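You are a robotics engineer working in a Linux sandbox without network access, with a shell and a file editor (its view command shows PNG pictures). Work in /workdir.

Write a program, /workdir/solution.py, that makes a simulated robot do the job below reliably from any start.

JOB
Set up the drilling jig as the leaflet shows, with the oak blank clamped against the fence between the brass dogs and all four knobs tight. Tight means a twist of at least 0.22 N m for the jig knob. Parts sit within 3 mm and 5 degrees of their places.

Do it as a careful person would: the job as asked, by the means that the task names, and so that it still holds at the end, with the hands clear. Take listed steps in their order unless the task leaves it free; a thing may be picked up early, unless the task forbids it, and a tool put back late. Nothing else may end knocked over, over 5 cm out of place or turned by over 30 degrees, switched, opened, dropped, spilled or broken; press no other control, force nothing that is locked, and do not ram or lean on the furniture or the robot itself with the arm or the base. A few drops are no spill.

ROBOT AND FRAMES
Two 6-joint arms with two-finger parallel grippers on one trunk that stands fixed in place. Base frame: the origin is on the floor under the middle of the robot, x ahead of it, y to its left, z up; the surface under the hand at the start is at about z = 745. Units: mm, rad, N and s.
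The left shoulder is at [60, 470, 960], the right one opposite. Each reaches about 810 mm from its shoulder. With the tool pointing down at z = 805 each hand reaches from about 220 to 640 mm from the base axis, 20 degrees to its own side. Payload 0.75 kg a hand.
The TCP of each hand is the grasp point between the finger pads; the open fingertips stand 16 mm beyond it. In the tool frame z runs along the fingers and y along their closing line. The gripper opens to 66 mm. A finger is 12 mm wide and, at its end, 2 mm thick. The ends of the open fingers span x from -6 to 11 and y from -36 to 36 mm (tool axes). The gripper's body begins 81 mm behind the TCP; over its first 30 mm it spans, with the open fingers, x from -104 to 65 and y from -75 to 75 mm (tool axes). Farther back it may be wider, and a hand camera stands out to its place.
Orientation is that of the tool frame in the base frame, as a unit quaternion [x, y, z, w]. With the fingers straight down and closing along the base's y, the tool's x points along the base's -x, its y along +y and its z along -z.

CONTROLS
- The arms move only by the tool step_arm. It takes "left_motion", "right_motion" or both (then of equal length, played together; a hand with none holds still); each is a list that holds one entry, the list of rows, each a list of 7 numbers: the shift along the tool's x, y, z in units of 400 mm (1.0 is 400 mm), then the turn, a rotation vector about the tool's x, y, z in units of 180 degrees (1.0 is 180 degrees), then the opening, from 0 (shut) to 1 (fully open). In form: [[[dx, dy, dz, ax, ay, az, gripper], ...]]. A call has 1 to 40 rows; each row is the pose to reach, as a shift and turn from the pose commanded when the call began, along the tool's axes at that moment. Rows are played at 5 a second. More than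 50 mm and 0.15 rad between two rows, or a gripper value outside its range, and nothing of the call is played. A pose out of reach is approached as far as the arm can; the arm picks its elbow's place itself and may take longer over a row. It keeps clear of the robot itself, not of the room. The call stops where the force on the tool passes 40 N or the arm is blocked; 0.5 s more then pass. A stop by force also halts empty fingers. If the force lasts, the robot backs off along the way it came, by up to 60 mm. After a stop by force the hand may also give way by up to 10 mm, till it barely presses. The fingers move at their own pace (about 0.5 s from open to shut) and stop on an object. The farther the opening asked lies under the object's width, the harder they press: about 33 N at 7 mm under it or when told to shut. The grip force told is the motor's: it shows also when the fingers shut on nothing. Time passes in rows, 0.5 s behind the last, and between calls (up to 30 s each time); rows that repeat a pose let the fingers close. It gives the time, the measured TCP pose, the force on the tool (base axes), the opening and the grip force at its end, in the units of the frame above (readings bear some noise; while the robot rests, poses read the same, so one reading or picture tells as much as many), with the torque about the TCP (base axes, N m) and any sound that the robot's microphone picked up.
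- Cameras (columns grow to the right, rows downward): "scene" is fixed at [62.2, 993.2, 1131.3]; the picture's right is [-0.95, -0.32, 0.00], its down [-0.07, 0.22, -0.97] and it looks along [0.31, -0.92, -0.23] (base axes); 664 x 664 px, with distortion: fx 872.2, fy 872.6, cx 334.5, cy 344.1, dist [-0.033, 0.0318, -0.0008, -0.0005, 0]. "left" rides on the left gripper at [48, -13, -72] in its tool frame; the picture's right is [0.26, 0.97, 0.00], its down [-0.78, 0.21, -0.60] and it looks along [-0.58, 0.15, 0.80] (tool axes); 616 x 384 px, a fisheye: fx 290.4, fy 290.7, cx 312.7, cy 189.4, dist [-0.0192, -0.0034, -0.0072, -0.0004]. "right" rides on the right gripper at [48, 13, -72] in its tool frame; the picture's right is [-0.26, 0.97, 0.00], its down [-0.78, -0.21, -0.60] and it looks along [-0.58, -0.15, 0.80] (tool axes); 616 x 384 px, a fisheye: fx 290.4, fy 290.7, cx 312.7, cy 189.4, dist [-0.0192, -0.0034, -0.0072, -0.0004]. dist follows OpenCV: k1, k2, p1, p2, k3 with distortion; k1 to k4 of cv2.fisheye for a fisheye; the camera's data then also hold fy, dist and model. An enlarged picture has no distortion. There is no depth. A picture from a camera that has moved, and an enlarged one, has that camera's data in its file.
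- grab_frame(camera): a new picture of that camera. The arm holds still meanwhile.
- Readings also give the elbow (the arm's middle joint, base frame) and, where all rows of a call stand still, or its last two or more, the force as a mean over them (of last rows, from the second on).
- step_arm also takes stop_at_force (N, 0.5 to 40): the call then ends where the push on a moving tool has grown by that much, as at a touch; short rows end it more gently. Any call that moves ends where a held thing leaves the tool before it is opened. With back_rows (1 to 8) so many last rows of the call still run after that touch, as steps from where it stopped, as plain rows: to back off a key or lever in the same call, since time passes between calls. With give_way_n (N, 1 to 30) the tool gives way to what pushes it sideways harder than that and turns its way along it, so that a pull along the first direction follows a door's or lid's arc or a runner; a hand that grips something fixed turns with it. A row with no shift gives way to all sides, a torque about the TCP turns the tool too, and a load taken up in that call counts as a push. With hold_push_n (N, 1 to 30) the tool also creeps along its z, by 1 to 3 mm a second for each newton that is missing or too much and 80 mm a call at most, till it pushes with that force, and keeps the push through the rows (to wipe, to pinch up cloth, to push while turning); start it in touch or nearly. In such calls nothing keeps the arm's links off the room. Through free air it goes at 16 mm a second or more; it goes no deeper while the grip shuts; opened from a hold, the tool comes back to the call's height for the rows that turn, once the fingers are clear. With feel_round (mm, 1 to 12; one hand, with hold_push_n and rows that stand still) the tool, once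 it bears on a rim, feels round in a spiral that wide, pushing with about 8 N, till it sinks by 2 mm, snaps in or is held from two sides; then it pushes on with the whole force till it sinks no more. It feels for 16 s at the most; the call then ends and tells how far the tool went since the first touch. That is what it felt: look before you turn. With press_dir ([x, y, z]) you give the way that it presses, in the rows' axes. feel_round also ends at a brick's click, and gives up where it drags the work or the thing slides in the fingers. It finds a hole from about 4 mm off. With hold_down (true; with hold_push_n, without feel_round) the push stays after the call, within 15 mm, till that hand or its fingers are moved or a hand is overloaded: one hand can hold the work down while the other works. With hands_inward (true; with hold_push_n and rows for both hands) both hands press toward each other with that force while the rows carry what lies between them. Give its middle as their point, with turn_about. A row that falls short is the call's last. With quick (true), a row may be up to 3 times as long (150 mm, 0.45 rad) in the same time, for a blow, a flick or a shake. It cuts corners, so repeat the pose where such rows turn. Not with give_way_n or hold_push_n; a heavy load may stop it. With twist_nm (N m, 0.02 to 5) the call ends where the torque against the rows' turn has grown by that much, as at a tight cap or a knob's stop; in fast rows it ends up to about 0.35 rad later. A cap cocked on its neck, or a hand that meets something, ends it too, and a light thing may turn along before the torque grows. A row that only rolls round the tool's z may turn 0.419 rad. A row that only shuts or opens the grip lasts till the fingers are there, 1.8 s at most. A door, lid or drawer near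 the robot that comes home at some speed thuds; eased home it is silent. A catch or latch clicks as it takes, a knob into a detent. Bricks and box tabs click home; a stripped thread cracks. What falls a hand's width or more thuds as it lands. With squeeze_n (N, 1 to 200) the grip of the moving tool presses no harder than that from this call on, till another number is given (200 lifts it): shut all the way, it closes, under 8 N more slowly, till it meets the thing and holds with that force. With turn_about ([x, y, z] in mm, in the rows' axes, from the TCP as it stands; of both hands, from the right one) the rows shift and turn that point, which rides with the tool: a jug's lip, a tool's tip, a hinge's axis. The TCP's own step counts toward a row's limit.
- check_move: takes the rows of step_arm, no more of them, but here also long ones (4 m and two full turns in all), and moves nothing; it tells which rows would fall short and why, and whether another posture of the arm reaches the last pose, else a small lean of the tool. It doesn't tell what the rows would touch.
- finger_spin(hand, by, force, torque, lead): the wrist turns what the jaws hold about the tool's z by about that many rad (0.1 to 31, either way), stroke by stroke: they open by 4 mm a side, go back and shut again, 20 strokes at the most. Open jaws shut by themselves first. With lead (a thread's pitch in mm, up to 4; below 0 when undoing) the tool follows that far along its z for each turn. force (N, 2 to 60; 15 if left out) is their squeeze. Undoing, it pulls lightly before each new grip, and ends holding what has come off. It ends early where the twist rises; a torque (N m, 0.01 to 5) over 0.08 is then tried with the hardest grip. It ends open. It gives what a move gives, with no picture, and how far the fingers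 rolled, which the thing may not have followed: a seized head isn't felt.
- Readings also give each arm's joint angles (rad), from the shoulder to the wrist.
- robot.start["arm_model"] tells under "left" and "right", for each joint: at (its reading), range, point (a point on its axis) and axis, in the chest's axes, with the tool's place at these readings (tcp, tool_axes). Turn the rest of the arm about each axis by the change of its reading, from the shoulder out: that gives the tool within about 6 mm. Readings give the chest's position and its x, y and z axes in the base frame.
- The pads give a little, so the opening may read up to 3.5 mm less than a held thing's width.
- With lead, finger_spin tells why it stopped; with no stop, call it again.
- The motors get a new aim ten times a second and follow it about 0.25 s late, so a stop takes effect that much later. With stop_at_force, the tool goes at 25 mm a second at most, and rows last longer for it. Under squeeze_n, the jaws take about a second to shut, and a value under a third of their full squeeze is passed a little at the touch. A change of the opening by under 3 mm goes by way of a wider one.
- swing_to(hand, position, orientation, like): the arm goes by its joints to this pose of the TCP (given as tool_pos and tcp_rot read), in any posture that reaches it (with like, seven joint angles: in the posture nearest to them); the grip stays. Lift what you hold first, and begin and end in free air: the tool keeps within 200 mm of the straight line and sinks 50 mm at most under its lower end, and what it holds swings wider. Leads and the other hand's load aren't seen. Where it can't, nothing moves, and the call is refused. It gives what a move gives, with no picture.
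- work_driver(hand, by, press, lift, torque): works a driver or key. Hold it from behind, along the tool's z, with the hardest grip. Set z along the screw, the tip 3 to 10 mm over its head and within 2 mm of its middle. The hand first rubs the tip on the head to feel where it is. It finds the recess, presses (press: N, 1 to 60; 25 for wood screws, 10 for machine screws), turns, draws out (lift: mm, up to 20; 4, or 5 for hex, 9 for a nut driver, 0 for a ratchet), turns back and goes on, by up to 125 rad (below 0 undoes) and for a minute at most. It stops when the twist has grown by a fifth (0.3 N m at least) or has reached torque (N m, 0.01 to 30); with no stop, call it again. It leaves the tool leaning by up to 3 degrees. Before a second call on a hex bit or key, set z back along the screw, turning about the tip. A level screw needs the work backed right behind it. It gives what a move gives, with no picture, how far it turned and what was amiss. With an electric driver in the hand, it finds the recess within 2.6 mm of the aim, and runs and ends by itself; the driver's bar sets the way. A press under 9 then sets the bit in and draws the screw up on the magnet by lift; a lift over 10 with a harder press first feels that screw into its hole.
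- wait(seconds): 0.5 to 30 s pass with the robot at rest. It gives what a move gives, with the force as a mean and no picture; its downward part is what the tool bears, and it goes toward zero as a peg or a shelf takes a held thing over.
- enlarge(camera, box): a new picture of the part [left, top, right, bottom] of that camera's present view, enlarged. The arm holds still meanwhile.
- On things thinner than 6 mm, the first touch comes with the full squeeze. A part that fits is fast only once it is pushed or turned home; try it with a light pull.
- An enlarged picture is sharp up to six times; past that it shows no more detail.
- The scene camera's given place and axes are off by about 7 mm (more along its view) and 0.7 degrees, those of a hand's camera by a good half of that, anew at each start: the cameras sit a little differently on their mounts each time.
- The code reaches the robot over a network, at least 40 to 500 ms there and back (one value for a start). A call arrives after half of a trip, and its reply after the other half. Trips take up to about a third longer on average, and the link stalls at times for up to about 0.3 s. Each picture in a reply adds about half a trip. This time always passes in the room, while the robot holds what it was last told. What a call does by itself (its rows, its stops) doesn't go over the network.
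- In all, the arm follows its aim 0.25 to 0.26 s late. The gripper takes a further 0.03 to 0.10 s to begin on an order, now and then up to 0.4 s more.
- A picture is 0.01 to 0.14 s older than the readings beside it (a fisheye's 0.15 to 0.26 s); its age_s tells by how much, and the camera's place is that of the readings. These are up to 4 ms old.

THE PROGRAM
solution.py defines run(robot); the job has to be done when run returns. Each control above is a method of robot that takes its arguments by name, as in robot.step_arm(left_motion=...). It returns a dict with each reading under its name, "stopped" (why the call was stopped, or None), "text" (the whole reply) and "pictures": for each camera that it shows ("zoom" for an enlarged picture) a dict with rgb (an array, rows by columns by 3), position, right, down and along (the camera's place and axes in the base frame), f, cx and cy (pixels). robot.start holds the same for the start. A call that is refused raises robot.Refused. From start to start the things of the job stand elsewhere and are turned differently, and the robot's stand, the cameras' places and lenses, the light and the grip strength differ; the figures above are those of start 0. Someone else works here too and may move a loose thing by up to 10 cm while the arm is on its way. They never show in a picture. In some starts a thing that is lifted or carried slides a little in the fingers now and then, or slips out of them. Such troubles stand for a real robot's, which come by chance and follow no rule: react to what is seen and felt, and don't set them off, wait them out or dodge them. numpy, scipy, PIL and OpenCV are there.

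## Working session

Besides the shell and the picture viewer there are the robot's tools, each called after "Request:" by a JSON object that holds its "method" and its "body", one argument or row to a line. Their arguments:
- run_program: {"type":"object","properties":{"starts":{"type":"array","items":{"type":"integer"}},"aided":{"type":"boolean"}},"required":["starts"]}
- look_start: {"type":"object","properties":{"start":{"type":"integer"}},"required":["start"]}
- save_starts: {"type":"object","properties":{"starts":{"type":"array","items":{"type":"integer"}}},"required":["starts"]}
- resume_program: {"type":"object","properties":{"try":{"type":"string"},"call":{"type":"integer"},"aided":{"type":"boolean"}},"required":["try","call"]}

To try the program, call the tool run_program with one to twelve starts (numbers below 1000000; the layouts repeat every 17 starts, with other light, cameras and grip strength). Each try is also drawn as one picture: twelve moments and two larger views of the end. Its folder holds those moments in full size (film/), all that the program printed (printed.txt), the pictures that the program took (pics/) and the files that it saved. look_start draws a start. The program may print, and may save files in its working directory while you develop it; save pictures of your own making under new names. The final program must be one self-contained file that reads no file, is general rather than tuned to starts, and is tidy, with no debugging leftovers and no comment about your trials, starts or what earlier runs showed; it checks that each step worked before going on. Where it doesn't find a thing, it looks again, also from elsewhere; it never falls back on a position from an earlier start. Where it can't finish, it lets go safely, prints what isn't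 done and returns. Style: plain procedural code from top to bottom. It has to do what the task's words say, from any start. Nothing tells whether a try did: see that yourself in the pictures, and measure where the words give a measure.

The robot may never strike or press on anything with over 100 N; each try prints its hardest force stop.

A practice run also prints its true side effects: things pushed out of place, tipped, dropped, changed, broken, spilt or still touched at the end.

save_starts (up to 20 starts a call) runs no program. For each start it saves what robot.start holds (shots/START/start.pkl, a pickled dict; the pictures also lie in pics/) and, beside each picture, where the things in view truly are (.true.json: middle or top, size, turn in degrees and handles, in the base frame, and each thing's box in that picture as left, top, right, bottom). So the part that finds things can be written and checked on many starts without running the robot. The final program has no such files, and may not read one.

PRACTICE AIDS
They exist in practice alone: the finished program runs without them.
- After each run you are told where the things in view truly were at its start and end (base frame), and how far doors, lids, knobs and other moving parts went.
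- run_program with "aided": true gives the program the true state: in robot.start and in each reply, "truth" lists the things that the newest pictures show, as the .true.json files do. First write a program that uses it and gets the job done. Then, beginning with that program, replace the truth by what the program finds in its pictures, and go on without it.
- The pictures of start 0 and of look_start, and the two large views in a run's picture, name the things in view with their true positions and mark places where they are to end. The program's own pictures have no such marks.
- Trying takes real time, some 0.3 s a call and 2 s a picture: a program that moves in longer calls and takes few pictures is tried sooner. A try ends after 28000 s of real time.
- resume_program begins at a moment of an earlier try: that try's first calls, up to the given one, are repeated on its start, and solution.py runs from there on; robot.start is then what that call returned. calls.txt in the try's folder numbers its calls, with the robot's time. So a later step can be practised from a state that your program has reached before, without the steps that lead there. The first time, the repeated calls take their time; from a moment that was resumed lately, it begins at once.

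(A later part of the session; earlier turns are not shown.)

```bash
cd /workdir; cat src/p5.py src/p7.py
```

```text
# ---------------------------------------------------------------- choosing grasps

# width between the pads; heights of the fingertips and of the pads' contact in the
# part's frame; places along the part
HOLDS = {
    'insert': dict(width=50, depths=[(10, 14)], along=[0]),
    'fence': dict(width=28, depths=[(12, 24), (20, 28)], along=[0, 15, 30]),
    'blank': dict(width=50, depths=[(7, 12.5)], along=[0, 15, 30]),
    'arm': dict(width=24, depths=[(2.5, 8), (6.5, 10.5)], along=[-12, -30, 10, 30]),
    'dog': dict(width=19, depths=[(23, 31)], along=[0]),
    'post': dict(width=16, depths=[(21, 28)], along=[0]),
    'washer': dict(width=24, depths=[(-3, 1), (0.8, 1)], along=[0]),
    'knob': dict(width=37, depths=[(9, 17)], along=[0]),
}
TILTS = (0, 8, 15, 22, 30, 37, 45, -10, -20, -30, -45)
MARGINS = {10: 0.0, 6: 0.5, 3: 1.5, 1: 3.5}
EASY = 4.4
FIRST_TURN = 40 * DEG


def grasp_at(along, yaw, tilt, tip, contact):
    """The tool's pose in a part's frame, with the lowest corner of the fingertips at the height tip."""
    corner = 5.2 * abs(np.sin(tilt))
    back = max((contact - tip - corner) / np.cos(tilt), 1.5)
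    height = tip + corner + back * np.cos(tilt)
    return hand_pose([along, 0, height], yaw, tilt) @ pose([-2.6, 0, back - 16])


def grasps(kind):
    """Ways to hold a part: a cost, the tool's pose in the part's frame, the width between the
    pads and whether the hold is exact enough to put the part in."""
    hold, options = HOLDS[kind], []
    _, _, half_x, half_y, _, top = SHAPES[kind]['solids'][-1]
    for k, (tip, contact) in enumerate(hold['depths']):
        for n, along in enumerate(hold['along']):
            for yaw in {'arm': (0, np.pi), 'knob': (np.pi / 6,)}.get(kind, (0,)):
                for tilt in TILTS:
                    G = grasp_at(along if kind == 'arm' else -along * np.sign(tilt), yaw, tilt * DEG, tip, contact)
                    if kind == 'knob' and not tilt:
                        G[:2, 3] = 0
                    body = apply(G, BODY)
                    over = (np.abs(body[:, 0]) < half_x + 8) & (np.abs(body[:, 1]) < (half_y or half_x) + 8)
                    if (tilt or not along or kind == 'arm') and not np.any(over & (body[:, 2] < top + 7)):
                        cost = (6 if kind == 'washer' else 0.8) * k + (0.4 if kind == 'arm' else 1.0) * n + (abs(tilt) / 18) ** 1.5 + (tilt < 0) * 0.3
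                        options.append(dict(cost=cost, pose=G, width=hold['width'], exact=True))
    if kind in ('dog', 'post'):
        options += [dict(cost=2.0, pose=hand_pose([0, 0, 22], 0, tilt * DEG) @ pose([-2.6, 0, -11]), width=hold['width'], exact=False)
                    for tilt in (-110, -90, -70, 70, 90, 110)]
    if kind in ('arm', 'blank', 'insert', 'fence'):
        for roll in np.array([-90, -35, -15, 15, 35, 90]) * DEG:
            for along, yaw, tilt in [(a, y, t) for a in (0, -30, 30)[:1 + 2 * (kind == 'arm')] for y in (0, np.pi) for t in (0, 0.35, -0.35)]:
                depth = 3 - half_y / 2 if abs(roll) > 1 else 3 + abs(roll) * 3
                G = pose([along, 0, top / 2], rot(roll * X)) @ hand_pose([0, 0, 0], yaw, tilt) @ pose([-2.6, 0, depth - 16])
                options.append(dict(cost=3.0 + abs(along) / 30 + abs(tilt), pose=G, exact=False,
                                    width=2 * half_y * np.cos(roll) + top * abs(np.sin(roll))))
    return options


GRASPS = {kind: grasps(kind) for kind in HOLDS}


def variants(kind, T, any_turn=False):
    """The poses that look the same as T, or that serve as well."""
    period = 0 if any_turn else SHAPES[kind]['period']
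    if not period:
        level = np.cross(T[:3, 2], Z)
        if length(level) > 0.3:
            T = T @ spin(np.arctan2(-level @ T[:3, 0], level @ T[:3, 1]))
        period = np.pi / 12
    return [T @ spin(k * period) for k in range(round(2 * np.pi / period))]


def clearance_maps(items):
    heights = height_map(items)
    return {margin: widened(heights, margin) for margin in MARGINS}


def crowding(maps, T, opening):
    """A cost for how near the hand at T comes to its surroundings; infinite where it does not fit."""
    room = headroom(maps[6], apply(T, BODY))
    if room < 4:
        return np.inf
    tips = apply(T, fingers(opening))
    for margin, cost in MARGINS.items():
        if headroom(maps[margin], tips) > 0.5:
            return cost + max(0, 14 - room) / 8
    return np.inf


def strain(h, T):
    """A cost for the arm's posture at T; infinite where it does not reach with some play."""
    q = joints_for(h, T, 0.03) if T[2, 2] < -0.55 and abs(T[2, 1]) < 0.68 else None
    if q is None or joints_for(h, shifted(T, 45 * Z)) is None:
        return np.inf
    return 3 * max(0, 0.85 - q[2]) + 4 * abs(T[2, 1]) + 0.15 * abs(q[5]) + 2 * max(0, abs(q[5]) - 2.7) + 0.3 * abs(q[3])


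def holds_at(kind, T, maps, keys=None, turn=0.0):
    """For each hand and grasp that works on a part at T, and on through a turn, the cost and the look-alike pose to use."""
    options, alike = {}, variants(kind, T, bool(turn))
    for h, k in keys or [(h, k) for h in ARMS for k in range(len(GRASPS[kind]))]:
        grasp, best = GRASPS[kind][k], np.inf
        for cost, V in sorted(((strain(h, V @ grasp['pose']), V) for V in alike), key=lambda option: option[0]):
            if cost >= best:
                break
            cost += crowding(maps, V @ grasp['pose'], grasp['width'] + 4)
            if turn:
                end = V @ spin(turn) @ grasp['pose']
                cost = max(cost, strain(h, end) + crowding(maps, end, grasp['width'] + 4))
            if cost < best:
                best, options[h, k] = cost, (cost, V)
    return options


def carry_plan(part, sources, targets):
    """The cheapest grasp that works at both ends of a carry."""
    plans = [dict(cost=GRASPS[part['kind']][k]['cost'] + cost + targets[h, k][0] + 1.5 * part['failed'].count((h, k)),
                  part=part, hand=h, key=(h, k), grasp=GRASPS[part['kind']][k], source=source, target=targets[h, k][1])
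             for (h, k), (cost, source) in sources.items() if (h, k) in targets]
    return min(plans, key=lambda plan: plan['cost'], default=dict(cost=np.inf))


def free_spots(kind, rest, maps, count):
    """Places on the mat or the plate with room for a part that rests so, spread evenly."""
    low, high = WORLD['mat']
    footing = apply(rest, part_points(kind))[::3] * [1, 1, 0]
    period = np.pi * 2 if rest[2, 2] < 0.5 else min(SHAPES[kind]['period'], np.pi) * bool(SHAPES[kind]['solids'][0][3])
    places = [[x, y, MAT] for x in np.arange(low[0] + 25, high[0] - 24, 15) for y in np.arange(low[1] + 25, high[1] - 24, 15)]
    if kind == 'insert':
        places += list(apply(WORLD['plate']['pose'], [[-68, 0, 30], [-62, -112, 30], [-62, 112, 30]]))
    spots = []
    for place in places:
        for yaw in np.arange(0, period + 0.01, np.pi / 6):
            T = pose(place, rot(yaw * Z))
            points = apply(T, footing)
            if headroom(maps[10], points) > -1 and np.all(points[:, :2] > low + 4) and np.all(points[:, :2] < high - 4):
                spots.append(T)
    chosen, apart = [], np.full(len(spots), np.inf)
    turns = 2 * np.pi / (period or 1)
    marks = np.array([[*T[:3, 3] * [1, 1, 9], 70 * np.cos(turns * heading(T)), 70 * np.sin(turns * heading(T))] for T in spots])
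    for _ in range(min(count, len(spots))):
        chosen.append(int(apart.argmax()))
        apart = np.minimum(apart, np.linalg.norm(marks - marks[chosen[-1]], axis=1))
    return [spots[k] for k in chosen]


def leaning(kind, roll):
    """A bar's pose on one long edge, from which it falls flat when let go."""
    half_y = SHAPES[kind]['solids'][0][3]
    return pose([0, np.sign(roll) * half_y * (np.cos(roll) - 1), half_y * abs(np.sin(roll))], rot(roll * X))


def staging_plan(part, sources, targets, maps):
    """Set a part down where it can be taken anew: by the other hand, or the right way up."""
    kind, plans = part['kind'], []
    rolls = (0,) if any(GRASPS[kind][k]['exact'] for _, k in sources) or not SHAPES[kind]['solids'][0][3] else (0, 25, -25, 50, -50)
    for spot in free_spots(kind, pose(), maps, 60):
        onward = carry_plan(new_part(kind), holds_at(kind, spot, maps, list(targets)), targets)['cost']
        for roll in rolls if onward < np.inf else ():
            first = carry_plan(part, sources, holds_at(kind, spot @ leaning(kind, roll * DEG), maps, list(sources)))
            plans.append(dict(first, cost=0.6 * first['cost'] + onward + 2, lands=spot))
    if kind in ('dog', 'post') and abs(part['pose'][2, 2]) < 0.5 and all(plan['cost'] > 14 for plan in plans):
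        rest = rests(kind)[1][0]
        for spot in free_spots(kind, rest, maps, 60):
            there = holds_at(kind, spot @ rest, maps)
            onward = carry_plan(new_part(kind), there, holds_at(kind, spot, maps, list(there)))['cost'] if there else np.inf
            first = carry_plan(part, sources, there)
            plans.append(dict(first, cost=0.6 * first['cost'] + onward + 6, lands=spot @ rest))
    return min(plans, key=lambda plan: plan['cost'], default=dict(cost=np.inf))


def plan_for(part, goal):
    """Carry a part to its goal with one grasp if that is easy, or else by way of another place."""
    kind, maps = part['kind'], clearance_maps(things(part))
    exact = [(h, k) for h in ARMS for k, grasp in enumerate(GRASPS[kind]) if grasp['exact']]
    sources, targets = holds_at(kind, part['pose'], maps), holds_at(kind, goal, maps, exact, -FIRST_TURN * (kind == 'knob'))
    best = carry_plan(part, sources, targets)
    if best['cost'] > EASY and kind != 'washer' and sources and targets:
        staged = staging_plan(part, sources, targets, maps)
        if staged['cost'] + 2 * part['staged'] < best['cost']:
            return staged
    return best


# ---------------------------------------------------------------- pushing with the fingertips

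PRESS_POINTS = {'insert': [(0, 0, 18), (10, 0, 18), (-10, 0, 18), (0, 10, 18), (0, -10, 18)], 'fence': [(-95, 0, 36), (95, 0, 36)],
                'arm': [(-24, 0, 14)], 'dog': [(0, 0, 40)], 'post': [(0, 0, 45)]}


def fingertip_plan(maps, places):
    """The hand, and its pose about its shut fingertips, that reaches all these places most easily."""
    options = [(max(strain(h, shifted(G, place)) for place in places) + (abs(tilt) / 18) ** 1.5, h, G)
               for h, yaw, tilt in product(ARMS, range(0, 360, 15), TILTS) for G in [grasp_at(0, yaw * DEG, tilt * DEG, 0, 0)]]
    best = (np.inf, None, None)
    for cost, h, G in sorted(options, key=lambda option: option[0]):
        if cost < best[0]:
            best = min(best, (cost + max(crowding(maps, shifted(G, place), 0) for place in places), h, G), key=lambda option: option[0])
    if best[1] is None:
        raise GaveUp('no hand reaches there')
    return best[1:]


def press_home(part):
    """Press a part that stands proud down at its highest side; returns the hand used."""
    top = max(apply(part['pose'], PRESS_POINTS[part['kind']]), key=lambda point: point[2])
    h, G = fingertip_plan(clearance_maps(things(part)), [top + 3 * Z])
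    T, tip = shifted(G, top), inv(G)[:3, 3]
    if travel(h, shifted(T, 25 * Z), 0):
        poise(h, T, tip, 6, 5.0)
        line_up(h, T, tip, 1.0, 0.1)
        r = dab(h, T, tip, 0.022)
        print('  pressed', h, gap(T, true_pose(h))[:3], r[h + '_ft_force'])  # dev
        withdraw(h)
    return h


def push_to_fence(part, home):
    """Push the blank across the plate until it bears on the fence; returns the hand used."""
    plate = WORLD['plate']['pose']
    back = (inv(plate) @ part['pose'])[0, 3] - 25
    first, last = apply(plate, [[back - 12, 0, 37], [home[0, 3] - 25, 0, 37]])
    h, G = fingertip_plan(clearance_maps(things(part)), [first, last])
    tips = apply(G, fingers(0))
    ahead = plate[:3, 0]
    bulge = (tips[tips[:, 2] < 12] @ ahead).max()
    start = shifted(G, first + (4 - bulge) * ahead)
    if travel(h, shifted(start, 35 * Z), 0):
        move_to(h, start, 6.0)
        r = move_to(h, shifted(G, last + (7 - bulge) * ahead), 3.0, free=False)
        print('  pushed', h, 'tilt %.0f' % np.degrees(np.arccos(-G[2, 2])), apply(inv(plate), apply(true_pose(h) @ inv(G), bulge * ahead)), WORLD['robot'].log[-1]['r'][h + '_ft_force'])  # dev
        move_to(h, shifted(true_pose(h), -9 * ahead), 5.0, free=False)
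        move_to(h, shifted(true_pose(h), 60 * Z), 13.0, opening=0)
        set_fingers(h, FULL_OPENING)
    return h


# ---------------------------------------------------------------- knobs

PITCH, LOBE = 1.25, np.pi / 3
KNOB_OPENING, KNOB_SQUEEZE, KNOB_TWIST = 58.0, 13.0, 0.3


def arc(h, K, G, start, end):
    """Joint targets that turn the hand, at G on a knob, round the knob's axis in K."""
    count = int(abs(end - start) / (0.39 if G[2, 2] < -0.99999999 else 0.135)) + 1
    targets = [joints_near(h, K @ spin(start + (end - start) * (k + 1) / count) @ G) for k in range(count)]
    return [q for q in targets if q is not None] or [ARMS[h]['q']]


def start_thread(h, seat_of):
    """Set the knob on its stud and turn it a little; it has caught the thread when it cannot be lifted."""
    part = ARMS[h]['held']
    for attempt in range(3):
        if attempt:
            shoulder(h, -0.015, 3.0)
            poise(h, seat_of(True) @ inv(part['grip']), part['grip'][:3, 3], 10, 15.0)
        if not find_way_in(h, seat_of, 0, 1.2, 0, 1.8):
            return False
        seat = seat_of(False)
        drive(h, arc(h, shifted(held_pose(h), -3 * Z), inv(part['grip']), 0, -FIRST_TURN), 40.0, free=False)
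        low = height_over(h, seat)
        print('  turned', gap(seat, held_pose(h)) * [1, 1, 1, 57, 57, 57], WORLD['robot'].log[-1]['r'][h + '_ft_force'])  # dev
        shoulder(h, -0.014)
        print('  pulled', gap(seat, held_pose(h)) * [1, 1, 1, 57, 57, 57], WORLD['robot'].log[-1]['r'][h + '_ft_force'])  # dev
        if holding(h) and height_over(h, seat) < low + 3:
            return True
    return False


def stroke_plan(part):
    """The hand and grasp that turn a knob farthest at a time, and the knob's headings between which they can."""
    maps, options = clearance_maps(things(part)), []
    K, step = pose(part['pose'][:3, 3]), 5 * DEG
    for h, grasp in product(ARMS, GRASPS['knob']):
        poses = [K @ spin(k * step) @ grasp['pose'] for k in range(72)]
        joints = [joints_for(h, T, 0.05) if strain(h, T) < np.inf else None for T in poses]
        free = [q is not None and q[2] > 0.62 and crowding(maps, shifted(T, -7 * Z), KNOB_OPENING) < 2 for q, T in zip(joints, poses)]
        run = 0
        for k in range(1, 144):
            here, before = k % 72, (k - 1) % 72
            run = run + 1 if free[here] and free[before] and np.abs(joints[here] - joints[before]).max() < 0.3 else 0
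            if run * step > LOBE / 2:
                options.append((4.5 / (run * step) + 0.4 * grasp['cost'], h, grasp['pose'], (k - run) * step, k * step))
    if not options:
        raise GaveUp('no hand can turn the knob')
    return min(options, key=lambda option: option[0])[1:]


def stroke(h, K, G, start, end):
    """Shut the fingers on the knob and turn it; returns the twist about the fingers' axis at the end."""
    arm = ARMS[h]
    commands = lead(h, arm['q'], arc(h, K, G, start, end), np.inf)[0]
    reply = send(h, [arm['q'] + arm['lag'][:, 0]] * 5 + commands + commands[-1:], 0, squeeze_n=KNOB_SQUEEZE)
    print('  stroke %.0f' % np.degrees(start - end), gap(K @ spin(end), true_pose(h) @ inv(G)) * [1, 1, 1, 57, 57, 57], 'w', arm['width'], reply[h + '_finger_force'], 'tq %.2f' % (-np.dot(reply[h + '_torque'], true_pose(h)[:3, 2])), 'F', reply[h + '_ft_force'], reply['time_s'])  # dev
    return -np.dot(reply[h + '_torque'], true_pose(h)[:3, 2]) if 31 < arm['width'] < 43 else 0.0


def swing_back(h, K, G, start, end):
    """Open the fingers and carry them round the knob."""
    arm = ARMS[h]
    commands = lead(h, arm['q'], arc(h, K, G, start, end), np.inf)[0]
    send(h, [arm['q'] + arm['lag'][:, 0]] * 2 * (arm['opening'] == 0) + commands, KNOB_OPENING)


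def see_knob(h, part):
    """The knob's place and heading as seen from between the open fingers, or None."""
    found = see_at(part, part['home'], look(h), (0,), 2.0)
    if not found['sure']:
        return None
    part['home'] = pose([*part['home'][:2, 3], found['pose'][2, 3]], rot(heading(found['pose']) * Z))
    move_plate(WORLD['plate']['pose'])
    return pose(found['world'][:3, 3]), heading(found['world'])


def tighten(part, home):
    """Screw a started knob down in strokes. The fingers' light squeeze limits the twist: they slip once
    the knob is tight. It counts as tight when it sits on its seat and withstands a measured twist."""
    h, G, low, high = stroke_plan(part)
    print('tighten', h, 'tilt %.0f window %.0f' % (np.degrees(np.arccos(-G[2, 2])), np.degrees(high - low)), 'call', WORLD['robot'].n)  # dev
    K, angle = pose(part['pose'][:3, 3]), (low + high) / 2
    if not travel(h, shifted(K @ spin(angle) @ G, 35 * Z), KNOB_OPENING):
        return False
    seen, tight, stuck, turned = see_knob(h, part), False, False, 0.0
    if seen:
        move_to(h, seen[0] @ spin(angle) @ G, 7.0)
    while seen and not tight and turned < 60:
        K, phase = seen
        above = part['home'][2, 3] - home[2, 3]
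        blind = max(above - 1.5, 0) / PITCH * 2 * np.pi
        for _ in range(int(np.clip(blind / (high - low), 1, 3))):
            start = high - (high - phase) % LOBE
            start = start if start - low > LOBE / 3 else high
            end = max(low, start - 0.17) if stuck else low
            if not blind and not stuck and abs(wrap(start - end, LOBE)) < LOBE / 4:
                end = start - LOBE * (np.round((start - end) / LOBE) - 0.3)
            swing_back(h, K, G, angle, start)
            twist_felt = stroke(h, K, G, start, end)
            K, angle, phase = shifted(K, -(start - end) / (2 * np.pi) * PITCH * Z), end, end
            turned += max(start - end, 0.5)
        set_fingers(h, KNOB_OPENING, 2)
        seen = see_knob(h, part)
        slipped = bool(seen) and abs(wrap(seen[1] - end, LOBE)) > (0.08 if stuck else 0.15)
        tight = stuck and slipped and twist_felt > KNOB_TWIST * -G[2, 2]
        stuck = slipped and part['home'][2, 3] - home[2, 3] < 2
        print('   above %.1f' % (part['home'][2, 3] - home[2, 3]), seen and 'slip %.0f' % np.degrees(wrap(seen[1] - end, LOBE)), 'turned %.1f' % turned, tight)  # dev
    set_fingers(h, KNOB_OPENING, 1, squeeze_n=200)
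    withdraw(h)
    overview(h)
    return tight
```

```bash
cd /workdir; cat src/p6.py
```

```text
# ---------------------------------------------------------------- handling

SHOULDER_ONLY = np.eye(6)[1]


def line_to(h, T):
    """Joint targets along the straight line to a pose near by."""
    start = true_pose(h)
    d = gap(start, T)
    count = int(length(d[:3]) / 15 + length(d[3:]) / 0.15) + 1
    poses = [pose(start[:3, 3] + d[:3] * s, rot(d[3:] * s) @ start[:3, :3]) for s in np.arange(1, count + 1) / count]
    return [q for q in (joints_near(h, P) for P in poses) if q is not None] or [ARMS[h]['q']]


def move_to(h, T, pace, **options):
    return not drive(h, line_to(h, T), pace, **options)['stopped']


def lever(h, point):
    """How a point of the tool moves, and how the tool turns, with each joint."""
    T, J = chain(h, ARMS[h]['q'], True)
    return np.vstack([J[:3] + np.cross(J[3:].T, T[:3, :3] @ point).T, J[3:]])


def miss_below(h, T, point):
    """By how much a point would miss its place in T if the shoulder alone lowered it, and that shoulder angle."""
    now, arc = true_pose(h), lever(h, point)[:, 1]
    miss = np.r_[apply(T, point) - apply(now, point), gap(now, T)[3:]]
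    return miss - arc * miss[2] / arc[2], miss[2] / arc[2]


def wrist_step(h, point, miss):
    L, weight = lever(h, point), np.array([1, 1, 0, 15, 15, 80])
    L = L - np.outer(L[:, 1], L[2]) / L[2, 1]
    return np.r_[0, 0, 0, np.linalg.lstsq(L[:, 3:] * weight[:, None], miss * weight, rcond=None)[0]]


def poise(h, T, point, height, pace):
    """Go to where the shoulder alone would lower the tool by height onto T."""
    q = joints_near(h, T)
    if q is not None:
        move_to(h, true_pose(h, q + SHOULDER_ONLY * height / lever(h, point)[2, 1]), pace)


def line_up(h, T, point, within, turn_within=0.02):
    """The big joints stick and jump, so the wrist does the fine aiming over T."""
    for _ in range(4):
        miss, fall = miss_below(h, T, point)
        if length(miss[:2]) > 3.5 or length(miss[3:5]) > 0.03 or fall < 0.003:
            poise(h, T, point, 12, 4.0)
            poise(h, T, point, 6, 2.0)
        elif length(miss[:2]) > within or abs(miss[5]) > turn_within:
            drive(h, [ARMS[h]['q'] + wrist_step(h, point, miss)], 1.0)
        else:
            break


def shoulder(h, angle, pace=2.0):
    return drive(h, [ARMS[h]['q'] + angle * SHOULDER_ONLY], pace, free=False)


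def dab(h, T, point, push=0.011):
    """Lower the tool onto T by the shoulder, and on by an angle that presses with a few newtons."""
    return shoulder(h, miss_below(h, T, point)[1] + push)


def stir(h, T, point, radius, turn, phase):
    """Keep pressing and rub the point round its place in T."""
    arm, miss = ARMS[h], miss_below(h, T, point)[0]
    ring = [np.r_[radius * size * rot((phase + k * 1.1) * Z) @ X, 0, 0, turn * np.sin(1.9 * k + phase)]
            for k, size in enumerate([0.4, 0.6, 0.8, 1, 1, 1, 1, 1, 0.7, 0.5, 0])]
    commands = np.array(lead(h, arm['q'], [arm['q'] + wrist_step(h, point, miss + step) for step in ring], 9.0)[0])
    commands[:, 1] = arm['command'][1] + 0.002
    return send(h, commands)


def set_fingers(h, opening, rows=4, **options):
    arm = ARMS[h]
    send(h, [arm['q'] + arm['lag'][:, 0]] * rows, float(np.clip(opening, 0, FULL_OPENING)), **options)
    return arm['width']


def holding(h):
    arm = ARMS[h]
    return -5 < arm['width'] - arm['held']['width'] < 3.5


def held_pose(h):
    return true_pose(h) @ ARMS[h]['held']['grip']


def widest_opening(part, T, width):
    """Share the free room round the part between the inside and the outside of the fingers."""
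    heights = height_map(things(part))
    for extra in (14, 11, 8, 6):
        if headroom(widened(heights, extra // 2 - 1), apply(T, fingers(width + extra))) > 0.5:
            return min(width + extra, FULL_OPENING)
    return width + 4


def withdraw(h, opening=FULL_OPENING):
    """Draw the fingers out backwards, and rise."""
    T = true_pose(h)
    back = Z - T[:3, 2]
    move_to(h, shifted(T, back / length(back) * 22), 7.0, free=False)
    move_to(h, shifted(T, back / length(back) * 22 + 26 * Z), 13.0, opening=opening)


def lose(part, T):
    """Note that a part is not at T, where it was thought to be."""
    part.update(pose=None, home=None, last=T)
    for arm in ARMS.values():
        if arm['held'] is part:
            arm['held'] = None


def pick(plan):
    """Look at the part once more from close by, grasp it and lift it clear."""
    part, h, G, width = plan['part'], plan['hand'], plan['grasp']['pose'], plan['grasp']['width']
    kind, arm = part['kind'], ARMS[h]
    part['failed'].append(plan['key'])
    if not travel(h, shifted(plan['source'] @ G, 48 * Z), FULL_OPENING):
        return False
    view = look(h)
    spread = (4, 4, 1, 1, 1, 4 if SHAPES[kind]['period'] or abs(part['pose'][2, 2]) < 0.5 else 0.01)
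    found = fit(kind, plan['source'], [view], spread, (10, 7, 4, 3, 2, 2), things(part), by_colour=2)
    WORLD['log'].append(('pick', view, kind, found))  # dev
    print('pick', kind, h, 'tilt %.0f' % np.degrees(np.arccos(-(plan['source'] @ G)[2, 2])), plan['source'][:3, 3], gap(plan['source'], found['pose'])[:3], 'match %.2f seen %.2f fill %.2f' % (found['match'], found['seen'], filled(kind, found['pose'], [view], things(part))))  # dev
    if found['match'] < 0.52 or filled(kind, found['pose'], [view], things(part)) < 0.2:
        WORLD['refuted'].append((kind, middle_of(kind, part['pose'])))
        lose(part, part['pose'])
        return False
    part['pose'] = found['pose']
    T = part['pose'] @ G
    move_to(h, shifted(T, 22 * Z), 13.0, opening=widest_opening(part, T, width))
    poise(h, T, 10 * Z, 6, 4.0)
    line_up(h, T, 10 * Z, 1.0, 0.03)
    for _ in range(2):
        if miss_below(h, T, 10 * Z)[1] > 0.002:
            dab(h, T, 10 * Z, 0.0)
    miss = apply(T, 10 * Z) - apply(true_pose(h), 10 * Z)  # dev
    opening = arm['opening']
    set_fingers(h, 0, 5)
    part.update(grip=inv(true_pose(h)) @ part['pose'], width=width, last=part['pose'], pose=None)
    part['grip'][1, 3] -= apply(part['grip'], apply(G, 12 * Z))[1]
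    arm['held'] = part
    print('  miss', miss, 'width', arm['width'])  # dev
    if holding(h):
        move_to(h, shifted(true_pose(h), 30 * Z), 10.0, free=False)
    if not holding(h):
        lose(part, part['last'])
        set_fingers(h, opening)
        withdraw(h)
    return arm['held'] is part


def let_go(h, spare=4.0):
    """Open the fingers a little and draw them out."""
    part, T = ARMS[h]['held'], held_pose(h)
    if holding(h):
        part['pose'], ARMS[h]['held'] = T, None
    else:
        lose(part, T)
    set_fingers(h, part['width'] + spare)
    withdraw(h)


def measure_grip(h, view):
    """Correct where the held part sits in the fingers from a picture of it; it may have slid or swung there."""
    part, tool = ARMS[h]['held'], view['tool']
    kind, reaches = part['kind'], (8, 6, 4, 3, 2, 2)
    found = fit(kind, tool @ part['grip'], [view], (2, 0.7, 1.5, 1.5, 3, 1.5), reaches, frame=tool)
    if found['match'] < 0.8:
        starts = [tool @ about(8 * Z, [dx, 0, dz, 0, swing, 0]) @ part['grip']
                  for dx, dz, swing in product((-5, 0, 5), (-4, 0, 5), (-0.3, -0.12, 0, 0.12, 0.3))]
        other = max((fit(kind, T, [view], (3, 1, 3, 2, 6, 2), reaches, frame=tool) for T in starts), key=lambda f: f['good'] * f['match'])
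        print('  regrip? %.2f %d -> %.2f %d' % (found['match'], found['good'], other['match'], other['good']), gap(found['pose'], other['pose']) * [1, 1, 1, 57, 57, 57])  # dev
        if other['match'] > found['match'] + 0.15:
            found = other
    WORLD['log'].append(('grip', view, kind, found))  # dev
    print('  grip', gap(part['grip'], inv(tool) @ found['pose']) * [1, 1, 1, 57, 57, 57], 'match %.2f good %d' % (found['match'], found['good']), np.sqrt(np.diag(found['covariance'])) * [1, 1, 1, 57, 57, 57])  # dev
    part['grip'] = inv(tool) @ found['pose']


def move_plate(T):
    """Note the plate's new place, and with it that of all that is on it."""
    WORLD['plate']['pose'] = pose([*T[:2, 3], MAT], rot(heading(T) * Z))
    for part in mounted():
        part['pose'] = WORLD['plate']['pose'] @ part['home']


def in_the_way():
    return things(WORLD['plate']) + [(arm['held']['kind'], held_pose(h)) for h, arm in ARMS.items() if arm['held']]


def measure_plate(view):
    """The plate's pose as this view shows it, or None if it is not where it was. The fence, once on, shows it too."""
    plate, riders = WORLD['plate'], [('fence', part['home']) for part in mounted() if part['kind'] == 'fence']
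    found = fit('plate', plate['pose'], [view], (1.3, 1.3, 0.8, 0.2, 0.2, 0.5), (8, 5, 3, 2, 2), in_the_way(), riders=riders)
    WORLD['log'].append(('plate', view, 'plate', found))  # dev
    print('  plate', gap(plate['pose'], found['pose']) * [1, 1, 1, 57, 57, 57], 'match %.2f good %d' % (found['match'], found['good']), np.sqrt(np.diag(found['covariance']))[:3])  # dev
    if found['match'] < 0.5:
        return None
    move_plate(found['pose'])
    return found['pose']


def overview(h):
    """Measure the whole plate, and the fence on it, from farther away; returns the view."""
    plate = WORLD['plate']
    for yaw in (0.0, 0.6, -0.6):
        centre = apply(plate['pose'], [0, 0, 30])
        view = inspect(h, centre, 250 + 100 * abs(yaw), yaw) or views_of([centre], 300, yaw)[0]
        found = fit('plate', plate['pose'], [view], (5, 5, 1, 0.25, 0.25, 2), (12, 8, 5, 3, 2, 2), in_the_way())
        WORLD['log'].append(('over', view, 'plate', found))  # dev
        print('  overview', gap(plate['pose'], found['pose']) * [1, 1, 1, 57, 57, 57], 'match %.2f good %d' % (found['match'], found['good']))  # dev
        found = found if found['match'] > 0.65 else search_plate(view)
        if found:
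            break
    else:
        raise GaveUp('the plate is not to be seen')
    move_plate(found['pose'])
    for part in mounted():
        if part['kind'] == 'fence':
            fence = fit('fence', found['pose'] @ part['home'], [view], (1, 1, 0.2, 0.1, 0.1, 0.5), (5, 3, 2, 2), things(part, plate))
            print('  fence', gap(part['home'], inv(found['pose']) @ fence['pose']) * [1, 1, 1, 57, 57, 57], 'match %.2f' % fence['match'])  # dev
            part['home'] = inv(found['pose']) @ fence['pose']
    return view


def set_down(h, spot, lands):
    """Lower the held part to a pose from which it comes to rest as lands, and let it go."""
    part = ARMS[h]['held']
    travel(h, shifted(spot @ inv(part['grip']), 25 * Z))
    if holding(h):
        measure_grip(h, look(h))
        T = spot @ inv(part['grip'])
        poise(h, T, part['grip'][:3, 3], 6, 5.0)
        dab(h, T, part['grip'][:3, 3], 0.005)
    print('  set down', spot[:3, 3], gap(spot, held_pose(h)) * [1, 1, 1, 57, 57, 57])  # dev
    let_go(h, 8.0)
    if part['pose'] is not None:
        part['pose'] = pose([*part['pose'][:2, 3], lands[2, 3]], lands[:3, :3])


# ---------------------------------------------------------------- putting parts in

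# free: where the part is let go, from its home; stages: how far above that it meets an edge,
# and how widely it is stirred and turned there to find its way in
FITS = {
    'insert': dict(free=(0, 0, 9), stages=[(9, 1.2, 0.012)]),
    'fence': dict(free=(0, 0, 0), stages=[(49, 1.0, 0.008)]),
    'blank': dict(free=(-20, 0, 8), stages=[(12, 1.2, 0.01)]),
    'arm': dict(free=(0, 0, 0), stages=[(27, 1.3, 0), (9, 0, 0.035)]),
    'dog': dict(free=(0, 0, 0), stages=[(20, 1.3, 0)]),
    'post': dict(free=(0, 0, 0), stages=[(18, 1.3, 0)]),
    'washer': dict(free=(0, 0, 4.5), stages=[(8.5, 1.2, 0)]),
    'knob': dict(free=(0, 0, 11), stages=[(0, 1.2, 0)]),
}


def height_over(h, seat):
    """How high the held part's underside is over its seat; of the fence, the higher end counts."""
    ends = [[-120, 0, 0], [120, 0, 0]] if ARMS[h]['held']['kind'] == 'fence' else [[0, 0, 0]]
    return apply(held_pose(h), ends)[:, 2].max() - seat[2, 3]


def find_way_in(h, seat_of, level, radius, turn, enough=4.0):
    """Dab the part onto its seat, and then all round it, until it sinks in by enough."""
    part, seat = ARMS[h]['held'], seat_of(False)
    for attempt in range(12):
        if attempt:
            shoulder(h, -0.015, 3.0)
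            if part['kind'] == 'knob' and height_over(h, seat) < level + 1:
                return True
        if attempt % 2 == 1 and holding(h):
            seat = seat_of(True)
        wide, phase = np.sqrt(max(attempt - 1, 0)) * 0.6, 2.4 * attempt
        aim = seat @ pose(wide * radius * rot(phase * Z) @ X, rot(wide * turn * np.sin(1.7 * phase) * Z))
        T, foot = shifted(aim @ inv(part['grip']), level * Z), part['grip'][:3, 3]
        if not holding(h) or joints_for(h, T) is None:
            return False
        line_up(h, T, foot, 0.5, turn / 2 or 0.03)
        before = miss_below(h, T, foot)[0]  # dev
        r = dab(h, T, foot)
        print('  dab', attempt, 'aim', gap(seat, aim)[[0, 1, 5]] * [1, 1, 57], 'poised', -before[[0, 1, 3, 4, 5]] * [1, 1, 57, 57, 57], 'landed', (gap(seat, held_pose(h)) - level * np.r_[Z, 0, 0, 0]) * [1, 1, 1, 57, 57, 57], 'F', r[h + '_ft_force'][2])  # dev
        if height_over(h, seat) > level - enough:
            r = stir(h, T, foot, radius, turn, phase)
            print('    stirred', (gap(seat, held_pose(h)) - level * np.r_[Z, 0, 0, 0]) * [1, 1, 1, 57, 57, 57], 'F', r[h + '_ft_force'][2])  # dev
        if height_over(h, seat) < level - enough:
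            return True
    return False


def sink(h, seat, level):
    """Lower the part, which has found its way in, to a height over its seat."""
    part = ARMS[h]['held']
    for attempt in range(3):
        now, foot = held_pose(h), part['grip'][:3, 3]
        T = pose([*(now[:2, 3] + seat[:2, 3]) / 2, seat[2, 3] + level], seat[:3, :3]) @ inv(part['grip'])
        if attempt:
            stir(h, true_pose(h), foot, 0.8, 0, attempt)
        move_to(h, shifted(T, -1.5 * Z * (level == 0)), 3.5, free=False)
        print('  sink', (gap(seat, held_pose(h)) - level * np.r_[Z, 0, 0, 0]) * [1, 1, 1, 57, 57, 57], 'F', WORLD['robot'].log[-1]['r'][h + '_ft_force'])  # dev
        if height_over(h, seat) < level + 3.5:
            break


def seat_finder(plan):
    """A function that gives the pose at which the part is to be let go, if asked from a new picture."""
    h, relative, plates = plan['hand'], inv(WORLD['plate']['pose']) @ plan['target'], [WORLD['plate']['pose']]

    def seat_of(anew):
        if anew:
            view = look(h)
            measure_grip(h, view)
            found = measure_plate(view)
            WORLD['plate']['astray'] = found is None
            plates.append(WORLD['plate']['pose'] if found is None else found)
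        return plates[-1] @ relative
    return seat_of


def approach(plan, seat_of):
    """Carry the part over its place, measure both and come down close."""
    h, part = plan['hand'], plan['part']
    level, relative = FITS[part['kind']]['stages'][0][0], inv(WORLD['plate']['pose']) @ plan['target']
    for attempt in range(2):
        if attempt:
            overview(h)
        if not travel(h, shifted(WORLD['plate']['pose'] @ relative @ inv(part['grip']), (level + 22) * Z)) or not holding(h):
            return False
        seat = seat_of(True)
        if not WORLD['plate']['astray']:
            break
    poise(h, shifted(seat @ inv(part['grip']), level * Z), part['grip'][:3, 3], 6, 3.5)
    return holding(h)


def put_in(plan):
    """Bring the held part to its seat; says whether it is there, ready to be let go."""
    h, kind, seat_of = plan['hand'], plan['part']['kind'], seat_finder(plan)
    stages = FITS[kind]['stages']
    if not approach(plan, seat_of):
        return False
    if kind == 'knob':
        return start_thread(h, seat_of)
    for k, stage in enumerate(stages):
        if not find_way_in(h, seat_of, *stage):
            return False
        sink(h, seat_of(False), stages[k + 1][0] + 6 if k + 1 < len(stages) else 0)
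    return True


def see_at(part, place, view, rises, play=0.7):
    """Fit a part near a place on the plate; the result's pose is in the plate's frame."""
    kind, plate = part['kind'], measure_plate(view)
    plate = WORLD['plate']['pose'] if plate is None else plate
    fits = [fit(kind, plate @ shifted(place, rise * Z) @ spin(turn), [view], (play, play, 3, 2, 2, 20 if kind == 'knob' else 2),
                (8, 5, 3, 2, 2), things(part), plate) for rise in rises for turn in ((0, 0.35, -0.35) if kind == 'knob' else (0,))]
    found = max(fits, key=lambda f: f['match'] * min(f['good'], 25))
    WORLD['log'].append(('home', view, kind, found))  # dev
    print('  home', gap(place, inv(plate) @ found['pose']) * [1, 1, 1, 57, 57, 57], 'match %.2f good %d fill %.2f' % (found['match'], found['good'], filled(kind, found['pose'], [view], things(part))))  # dev
    return dict(found, pose=inv(plate) @ found['pose'], world=found['pose'], sure=found['match'] > 0.6 and found['good'] > 10)


def check_at(h, part, place, rises, play=0.7):
    """The part's pose on the plate near a place, from here or else from two other sides; None if it is not there."""
    found = see_at(part, place, look(h), rises, play)
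    for yaw in (0.7, -0.7):
        if not found['sure']:
            for view in views_of([apply(WORLD['plate']['pose'], place[:3, 3])], 190, yaw):
                found = see_at(part, place, view, rises, play)
    return found['pose'] if found['sure'] else None
```

```bash
cd /workdir; cat src/p8.py src/devtail.py; cat dev/show.py dev/dv.py dev/calls.py dev/ex.py
```

```text
# ---------------------------------------------------------------- the job

# the leaflet's steps in order: part, its name, and its place (mm) and heading (degrees) on the plate
STEPS = [('insert', 'square insert', (29, 0, 12), 0), ('fence', 'fence', (70, 0, 30), 90)] + [
    (kind, f'{side} {name}'.strip(), (x, sign * y, z), yaw)
    for kind, name, (x, y, z), yaw in [('washer', 'fence washer', (70, 120, 66), 0), ('knob', 'fence knob', (70, 120, 68), 0),
                                       ('dog', 'brass dog', (30, 90.2, 10), 0), ('blank', 'oak blank', (31, 0, 30), 90),
                                       ('post', 'heel post', (-70, 55, 12), 0), ('arm', 'clamp arm', (-22, 55, 48), 0),
                                       ('washer', 'clamp washer', (-22, 55, 62), 0), ('knob', 'clamp knob', (-22, 55, 64), 0)]
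    for side, sign in ([('left', 1), ('right', -1)] if y else [('', 0)])]


def find_plate(robot):
    """Find the plate in the first pictures, or else from other places high over the table."""
    views = [make_view(h, robot.start['pictures'][h]) for h in ('right', 'left')]
    places = [('right', -250, 0.2), ('right', -60, 0.3), ('right', -450, 0.2), ('left', 100, 0.3), ('left', 300, 0.2)]
    while views or places:
        if not views:
            h, y, tilt = places.pop(0)
            travel(h, hand_pose([360, y, 1000], 0, tilt))
            views.append(look(h))
        view = views.pop(0)
        found = search_plate(view)
        if found:
            WORLD['plate']['pose'] = found['pose']
            add_sighting(view, found)
            solve_errors()
            return view['hand']
    raise GaveUp('the plate is not to be seen')


def get_bearings(robot):
    """Find the plate, calibrate both arms on it and find the loose parts."""
    WORLD.update(plate=new_part('plate'), mat=np.array([[200.0, -800], [750, 800]]), refuted=[])
    PARTS.extend(new_part(kind) for kind, count in STOCK.items() for _ in range(count))
    for h, arm in ARMS.items():
        resync(h, arm['command'])
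    first = find_plate(robot)
    WORLD['mat'] = WORLD['plate']['pose'][:2, 3] + [-50, 0] + np.array([-MAT_HALF, MAT_HALF])
    close = [view for h in sorted(ARMS, key=lambda h: h != first) for view in calibrate(h, 9)]
    views = first_survey()
    for view in close + views:
        aim_view(view)
    for h in ARMS:
        learn_tint(h, [view for view in close + views if view['hand'] == h])
    measure_mat(views)
    bounds = WORLD['mat'] + [[-90], [90]]
    if not locate(STOCK, views, bounds, 0.6):
        views += second_survey()
        locate(STOCK, views, bounds, 0.53)
    add_strips()
    WORLD['log'] += [('survey', view, 'plate', WORLD['plate'].copy()) for view in close + views]  # dev


def next_plan(kind, home):
    """The best plan to bring a loose part of a kind to a home, or None. Parts on that home's side come first."""
    plate = WORLD['plate']['pose']
    goal = plate @ shifted(home, FITS[kind]['free'])
    loose = [part for part in PARTS if part['kind'] == kind and part['pose'] is not None and part['home'] is None]
    best, plans = np.inf, [None]
    for aside, part in sorted(((abs(p['pose'][1, 3] - plate[1, 3] - 2.5 * home[1, 3]) / 250, p) for p in loose), key=lambda option: option[0]):
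        if aside + EASY / 2 < best:
            plan = plan_for(part, goal)
            if plan['cost'] + aside < best:
                best = plan['cost'] + aside
                plans.append(plan)
    return plans[-1]


def put_back(h):
    """Lift the held part clear and return it to where it was taken from."""
    part = ARMS[h]['held']
    move_to(h, shifted(true_pose(h), 40 * Z), 6.0, free=False)
    if holding(h):
        set_down(h, part['last'], part['last'])
    else:
        lose(part, held_pose(h))


def settle(h, part, home):
    """Check a part that was let go at its seat, and push or press it the rest of the way; says whether it is home."""
    kind = part['kind']
    home = min(variants(kind, home), key=lambda V: length(gap(WORLD['plate']['pose'] @ V, part['pose'])[3:]))
    place = shifted(home, np.array(FITS[kind]['free']) * [1, 1, 0] + 7.5 * Z * (kind == 'knob'))
    for attempt in range(4):
        found = check_at(h, part, place, (0,) if kind in ('knob', 'washer') else (0, 5, 10), 3.0 if kind == 'blank' else 0.7)
        if found is None:
            lose(part, part['pose'])
            return False
        part['pose'] = WORLD['plate']['pose'] @ found
        miss = gap(home, found)
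        proud = kind in PRESS_POINTS and apply(found, PRESS_POINTS[kind])[:, 2].max() - apply(home, PRESS_POINTS[kind])[:, 2].max()
        if kind == 'blank' and miss[2] < 3 and miss[0] < -1.5 and attempt < 3:
            h, place = push_to_fence(part, home), home
        elif proud > 1.3 + 0.5 * attempt and length(miss[:2]) < 4 and attempt < 3:
            h, place = press_home(part), pose([*found[:2, 3], home[2, 3]], home[:3, :3])
        else:
            break
    if length(miss[:2]) > 3 or miss[2] > {'knob': 12, 'washer': 6}.get(kind, 3):
        return False
    part['home'] = pose([*home[:2, 3], found[2, 3]], rot(heading(found) * Z)) if kind == 'knob' else home
    move_plate(WORLD['plate']['pose'])
    return True


def install(kind, home):
    """Bring one part of a kind to its home on the plate, trying again whenever a step fails; returns the part."""
    for _ in range(10):
        for part in missing(kind):
            if 'last' in part:
                look_for(kind, part.pop('last'))
        plan = next_plan(kind, home)
        if plan is None:
            if missing(kind) and look_for(kind):
                continue
            raise GaveUp('it is not to be seen, or no hand can take it to its place')
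        h, part = plan['hand'], plan['part']
        print('==', kind, home[:3, 3], h, 'cost %.1f' % plan['cost'], 'staged' * ('lands' in plan), 'call', WORLD['robot'].n, WORLD['robot'].log[-1]['r'].get('time_s'))  # dev
        if not pick(plan):
            continue
        if 'lands' in plan:
            set_down(h, plan['target'], plan['lands'])
            part['staged'] += 1
            part['failed'].remove(plan['key'])
        elif not put_in(plan):
            put_back(h)
        else:
            let_go(h)
            if part['pose'] is not None and settle(h, part, home):
                if kind == 'fence':
                    overview(h)
                return part
    raise GaveUp('it did not go in')


def run(robot):
    begin(robot)
    WORLD['log'] = Log()  # dev
    steps = list(STEPS)
    try:
        get_bearings(robot)
        while steps:
            keep_state(len(STEPS) - len(steps))  # dev
            kind, _, place, yaw = steps[0]
            home = pose(place, rot(yaw * DEG * Z))
            part = install(kind, home)
            if kind == 'knob' and not (tighten(part, home) or tighten(part, home)):
                raise GaveUp('it did not come tight')
            steps.pop(0)
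        print('The jig is set up.')
    except (GaveUp, robot.Refused) as reason:
        print(f'Stopped at the {steps[0][1]}: {reason}. Not done: {", ".join(step[1] for step in steps)}.')
    for h, arm in ARMS.items():
        if arm['held']:
            put_back(h)
        park(h)


import contextlib, pickle, time, traceback
np.set_printoptions(suppress=True, linewidth=220, precision=1)
class Proxy:
    def __init__(s,robot,n=0): s.r=robot; s.start=robot.start; s.Refused=robot.Refused; s.n=n; s.log=[]
    def __getattr__(s,name):
        f=getattr(s.r,name)
        def g(**kw):
            t=time.time(); before={h:a['command'].copy() for h,a in ARMS.items()}; r=f(**kw); s.n+=1
            s.log.append(dict(before=before,kw=kw,n=s.n,name=name,dt=time.time()-t,rows=len((kw.get('left_motion') or kw.get('right_motion') or [[]])[0]),r={k:v for k,v in r.items() if k!='pictures'}) if name!='grab_frame' else dict(s.log[-1] if s.log else dict(r={}),n=s.n,name=name,rows=0,before=before,dt=time.time()-t))
            odd=' | '.join(l for l in r['text'].split('\n') if not l.startswith(('left','right','chest','time'))) if name=='step_arm' else ''
            if r.get('stopped') or odd: print('#',s.n,'STOPPED' if r.get('stopped') else 'NOTE',r.get('stopped'),odd[:200])
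            return r
        return g
def keep_state(k):
    W={a:b for a,b in WORLD.items() if a not in('robot','log')}; pickle.dump((WORLD['robot'].n,W,ARMS,PARTS),open(f'state{k}.pkl','wb')); dump()
def dump():
    pickle.dump(list(WORLD.get('log',[])),open('views.pkl','wb')); pickle.dump(WORLD['robot'].log,open('calls.pkl','wb'))
class Log(list):
    def append(s,e):
        t,v,k,f=e
        if 'packed' not in v: v['packed']=dict(v,rgb=cv2.imencode('.jpg',v['rgb'],[cv2.IMWRITE_JPEG_QUALITY,97,cv2.IMWRITE_JPEG_SAMPLING_FACTOR,cv2.IMWRITE_JPEG_SAMPLING_FACTOR_444])[1],clear=np.packbits(v['clear']),open=np.packbits(v['open']),call=WORLD['robot'].n) if 'rgb' in v else {}
        list.append(s,(t,v['packed'],k,dict(f,others=things())))
    def __iadd__(s,L):
        for e in L: s.append(e)
        return s
job=run
def run(robot):
    t0=time.time(); rb=Proxy(robot)
    with open('out.txt','w',buffering=1) as f, contextlib.redirect_stdout(f):
        try: job(rb)
        except Exception: traceback.print_exc(file=f)
        dump(); print('calls',rb.n,'real %d'%(time.time()-t0))
    print(''.join(open('out.txt').readlines()[-2:])[:300])
from dv import *
import sys
run=sys.argv[1]; L=views(run)
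if len(sys.argv)<3: print(' '.join(f'{i}:{t[:2]}-{k[:2]}@{v.get("call")}' for i,(t,v,k,f) in enumerate(L) if t not in('plate','survey'))); sys.exit()
ims=[]; full='full' in sys.argv
for a in sys.argv[2:]:
    if a=='full': continue
    t,v,k,f=L[int(a)]; v=unpack(v)
    im=overlay(big(v,1.25 if full else 1),v,k,f['pose']) if full or k=='plate' else crop(v,[(k,f['pose'])],middle_of(k,f['pose']),96,2)
    im=np.ascontiguousarray(im); cv2.putText(im,f'{a} {t} {k}',(4,14),0,.5,(255,255,0),1); ims.append(im)
sheet(ims,2 if full else 4 if max(i.shape[1] for i in ims)<400 else 2)
import pickle,json,glob,numpy as np,cv2,time
from PIL import Image
import core; from core import *
np.set_printoptions(suppress=True,linewidth=200,precision=2)
def unpack(v):
    if v['rgb'].ndim==3: return v
    return dict(v,rgb=cv2.imdecode(v['rgb'],1),clear=np.unpackbits(v['clear']).reshape(384,616),open=np.unpackbits(v['open']).reshape(384,616))
def views(run): return pickle.load(open(glob.glob(f'/workdir/runs/{run}*')[0]+'/views.pkl','rb'))
def truth(st):
    seen={}
    for f in glob.glob(f'/workdir/shots/{st%17}/pics/*.true.json'):
        d=json.load(open(f)); L=d if isinstance(d,list) else d.get('things',d)
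        for t in L: seen[(t['name'],tuple(t['centre']))]=t
    return list(seen.values())
def big(view,scale=2): return cv2.resize(view['rgb'],None,fx=scale,fy=scale,interpolation=cv2.INTER_CUBIC)
def dots(im,view,P,col=(0,255,0)):
    scale=im.shape[1]/616
    for u,v in (project(view,P)+.5)*scale-.5:
        if abs(u)<9000 and abs(v)<9000: cv2.circle(im,(int(round(u)),int(round(v))),1 if scale>2.5 else 0,col,-1)
    return im
def overlay(im,view,kind,T,col=(0,255,0)):
    rows,_=outline(kind,apply(inv(T),view['camera'][:3,3])); return dots(im,view,apply(T,rows[:,:3]),col)
def crop(view,things,centre,half=60,scale=4):
    im=big(view,scale)
    for k,(kind,T) in enumerate(things): overlay(im,view,kind,T,[(0,255,0),(255,0,255),(0,255,255)][k%3])
    u,v=project(view,np.array(centre,float)); u=int(np.clip(u,half,616-half)); v=int(np.clip(v,half,384-half))
    return im[(v-half)*scale:(v+half)*scale,(u-half)*scale:(u+half)*scale]
def sheet(ims,cols,name='a'):
    H=max(i.shape[0] for i in ims);W=max(i.shape[1] for i in ims)
    ims=[np.pad(i,((0,H-i.shape[0]),(0,W-i.shape[1]),(0,0))) for i in ims]; ims+=[ims[0]*0]*(-len(ims)%cols)
    Image.fromarray(np.vstack([np.hstack(ims[i:i+cols]) for i in range(0,len(ims),cols)])).save(f'/workdir/v/{name}.png')
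class Fake:
    def __init__(s,start): s.start=start
KIND={'square insert':'insert','cherry fence':'fence','oak blank':'blank','brass dog':'dog','blue heel post':'post','red clamp arm':'arm','wide washer':'washer','jig knob':'knob'}
def tparts(st):
    "truth carried into my frame by way of the plate"
    L=truth(st); pl=[x for x in L if 'plate' in x['name']][0]
    M=WORLD['plate']['pose']@inv(pose([*pl['centre'][:2],756],rot((pl['yaw']+90)*DEG*Z)))
    return [(KIND[t['name']],apply(M,t['centre']),t) for t in L if t['name'] in KIND]
from dv import *
import sys
from scipy.spatial.transform import Rotation as Ro
np.set_printoptions(precision=1)
C=pickle.load(open(f'../runs/{sys.argv[1]}/calls.pkl','rb')); a,b=int(sys.argv[2]),int(sys.argv[3])
for i,c in enumerate(C):
    if a<=c['n']<=b and 'time_s' in c['r']:
        h='left' if 'left_motion' in c['kw'] or c['kw'].get('hand')=='left' else 'right'; r=c['r']
        cmd=C[i+1]['before'][h] if i+1<len(C) else np.zeros(6); q=np.array(r[h+'_joint angles'])[JOINTS]*SIGN[h]
        print(c['n'],h[0],c['rows'],'%.1f'%r['time_s'],np.array(r[h+'_tool_pos']),'F',np.array(r[h+'_ft_force']),'lag',np.round((cmd-q)*1000).astype(int),'w',r[h+'_gripper_width'],r['stopped'] or '',r.get('sound',''))
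import io, contextlib, time, pickle, traceback
from core import *
import core, wrap as W
np.set_printoptions(suppress=True,linewidth=220,precision=1)
def session(robot,state,body):
    t0=time.time()
    with open('out.txt','w',buffering=1) as f, contextlib.redirect_stdout(f):
        W.load(state,robot); WORLD['log']=[]; WORLD.pop('views',None); rb=WORLD['robot']
        try: body(rb)
        except Exception: traceback.print_exc(file=f)
        pickle.dump(WORLD['log'],open('views.pkl','wb')); pickle.dump(rb.log,open('calls.pkl','wb')); print('calls',rb.n,'real %d'%(time.time()-t0))
def keep(name):
    L=WORLD.pop('log'); W.save(name); WORLD['log']=L; print('saved',name,WORLD['robot'].n)
def of(kind): return [p for p in PARTS if p['kind']==kind]
def extra(r): return ' | '.join(l for l in r['text'].split('\n') if not l.startswith(('left','right','chest','time')))
def still(h,n,**kw):
    return note(WORLD['robot'].step_arm(**{h+'_motion':[[[0,0,0,0,0,0,ARMS[h]['opening']/66]]*n]},**kw))
def hover(plan,rel,depth):
    h=plan['hand']; part=plan['part']; rel=inv(WORLD['plate']['pose'])@plan['target']
    travel(h,shifted(plan['target']@inv(part['grip']),(depth+28)*Z)); v=look(h); measure_grip(h,v)
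    return measure_plate([v])@rel
def where(h,seat): return gap(seat,true_pose(h)@ARMS[h]['held']['grip'])*[1,1,1,57.3,57.3,57.3]
def do(kind,home,yaw=0):
    home=pose(home,rot(yaw*DEG*Z)); P=WORLD['plate']['pose']; t0=WORLD['robot'].n
    for attempt in range(4):
        goal=WORLD['plate']['pose']@shifted(home,FITS[kind]['free'])
        plans=[plan_for(p,goal) for p in sorted([p for p in of(kind) if p.get('home') is None and not p.get('lost') and p['pose'] is not None],key=lambda p:length(p['pose'][:3,3]-goal[:3,3]))[:2]]
        plan=min(plans,key=lambda p:p['cost'],default=dict(cost=np.inf))
        print('==',kind,home[:3,3],'cost %.1f'%plan['cost'],'lands' in plan,'call',WORLD['robot'].n)
        if plan['cost']==np.inf: return None
        h,part=plan['hand'],plan['part']
        if not pick(plan):
            print('PICK FAILED'); ARMS[h]['held']=None; continue
        if 'lands' in plan: set_down(plan); continue
        if kind=='knob': return plan
        if not put_in(plan):
            print('PUT FAILED'); let_go(h); return None
        part['home']=min(variants(kind,home),key=lambda V:length(gap(WORLD['plate']['pose']@V,part['pose'])[3:]))
        if kind=='blank': part['home']=shifted(part['home'],[-20,0,0])
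        check_home(h,part,part['home']); return plan
```

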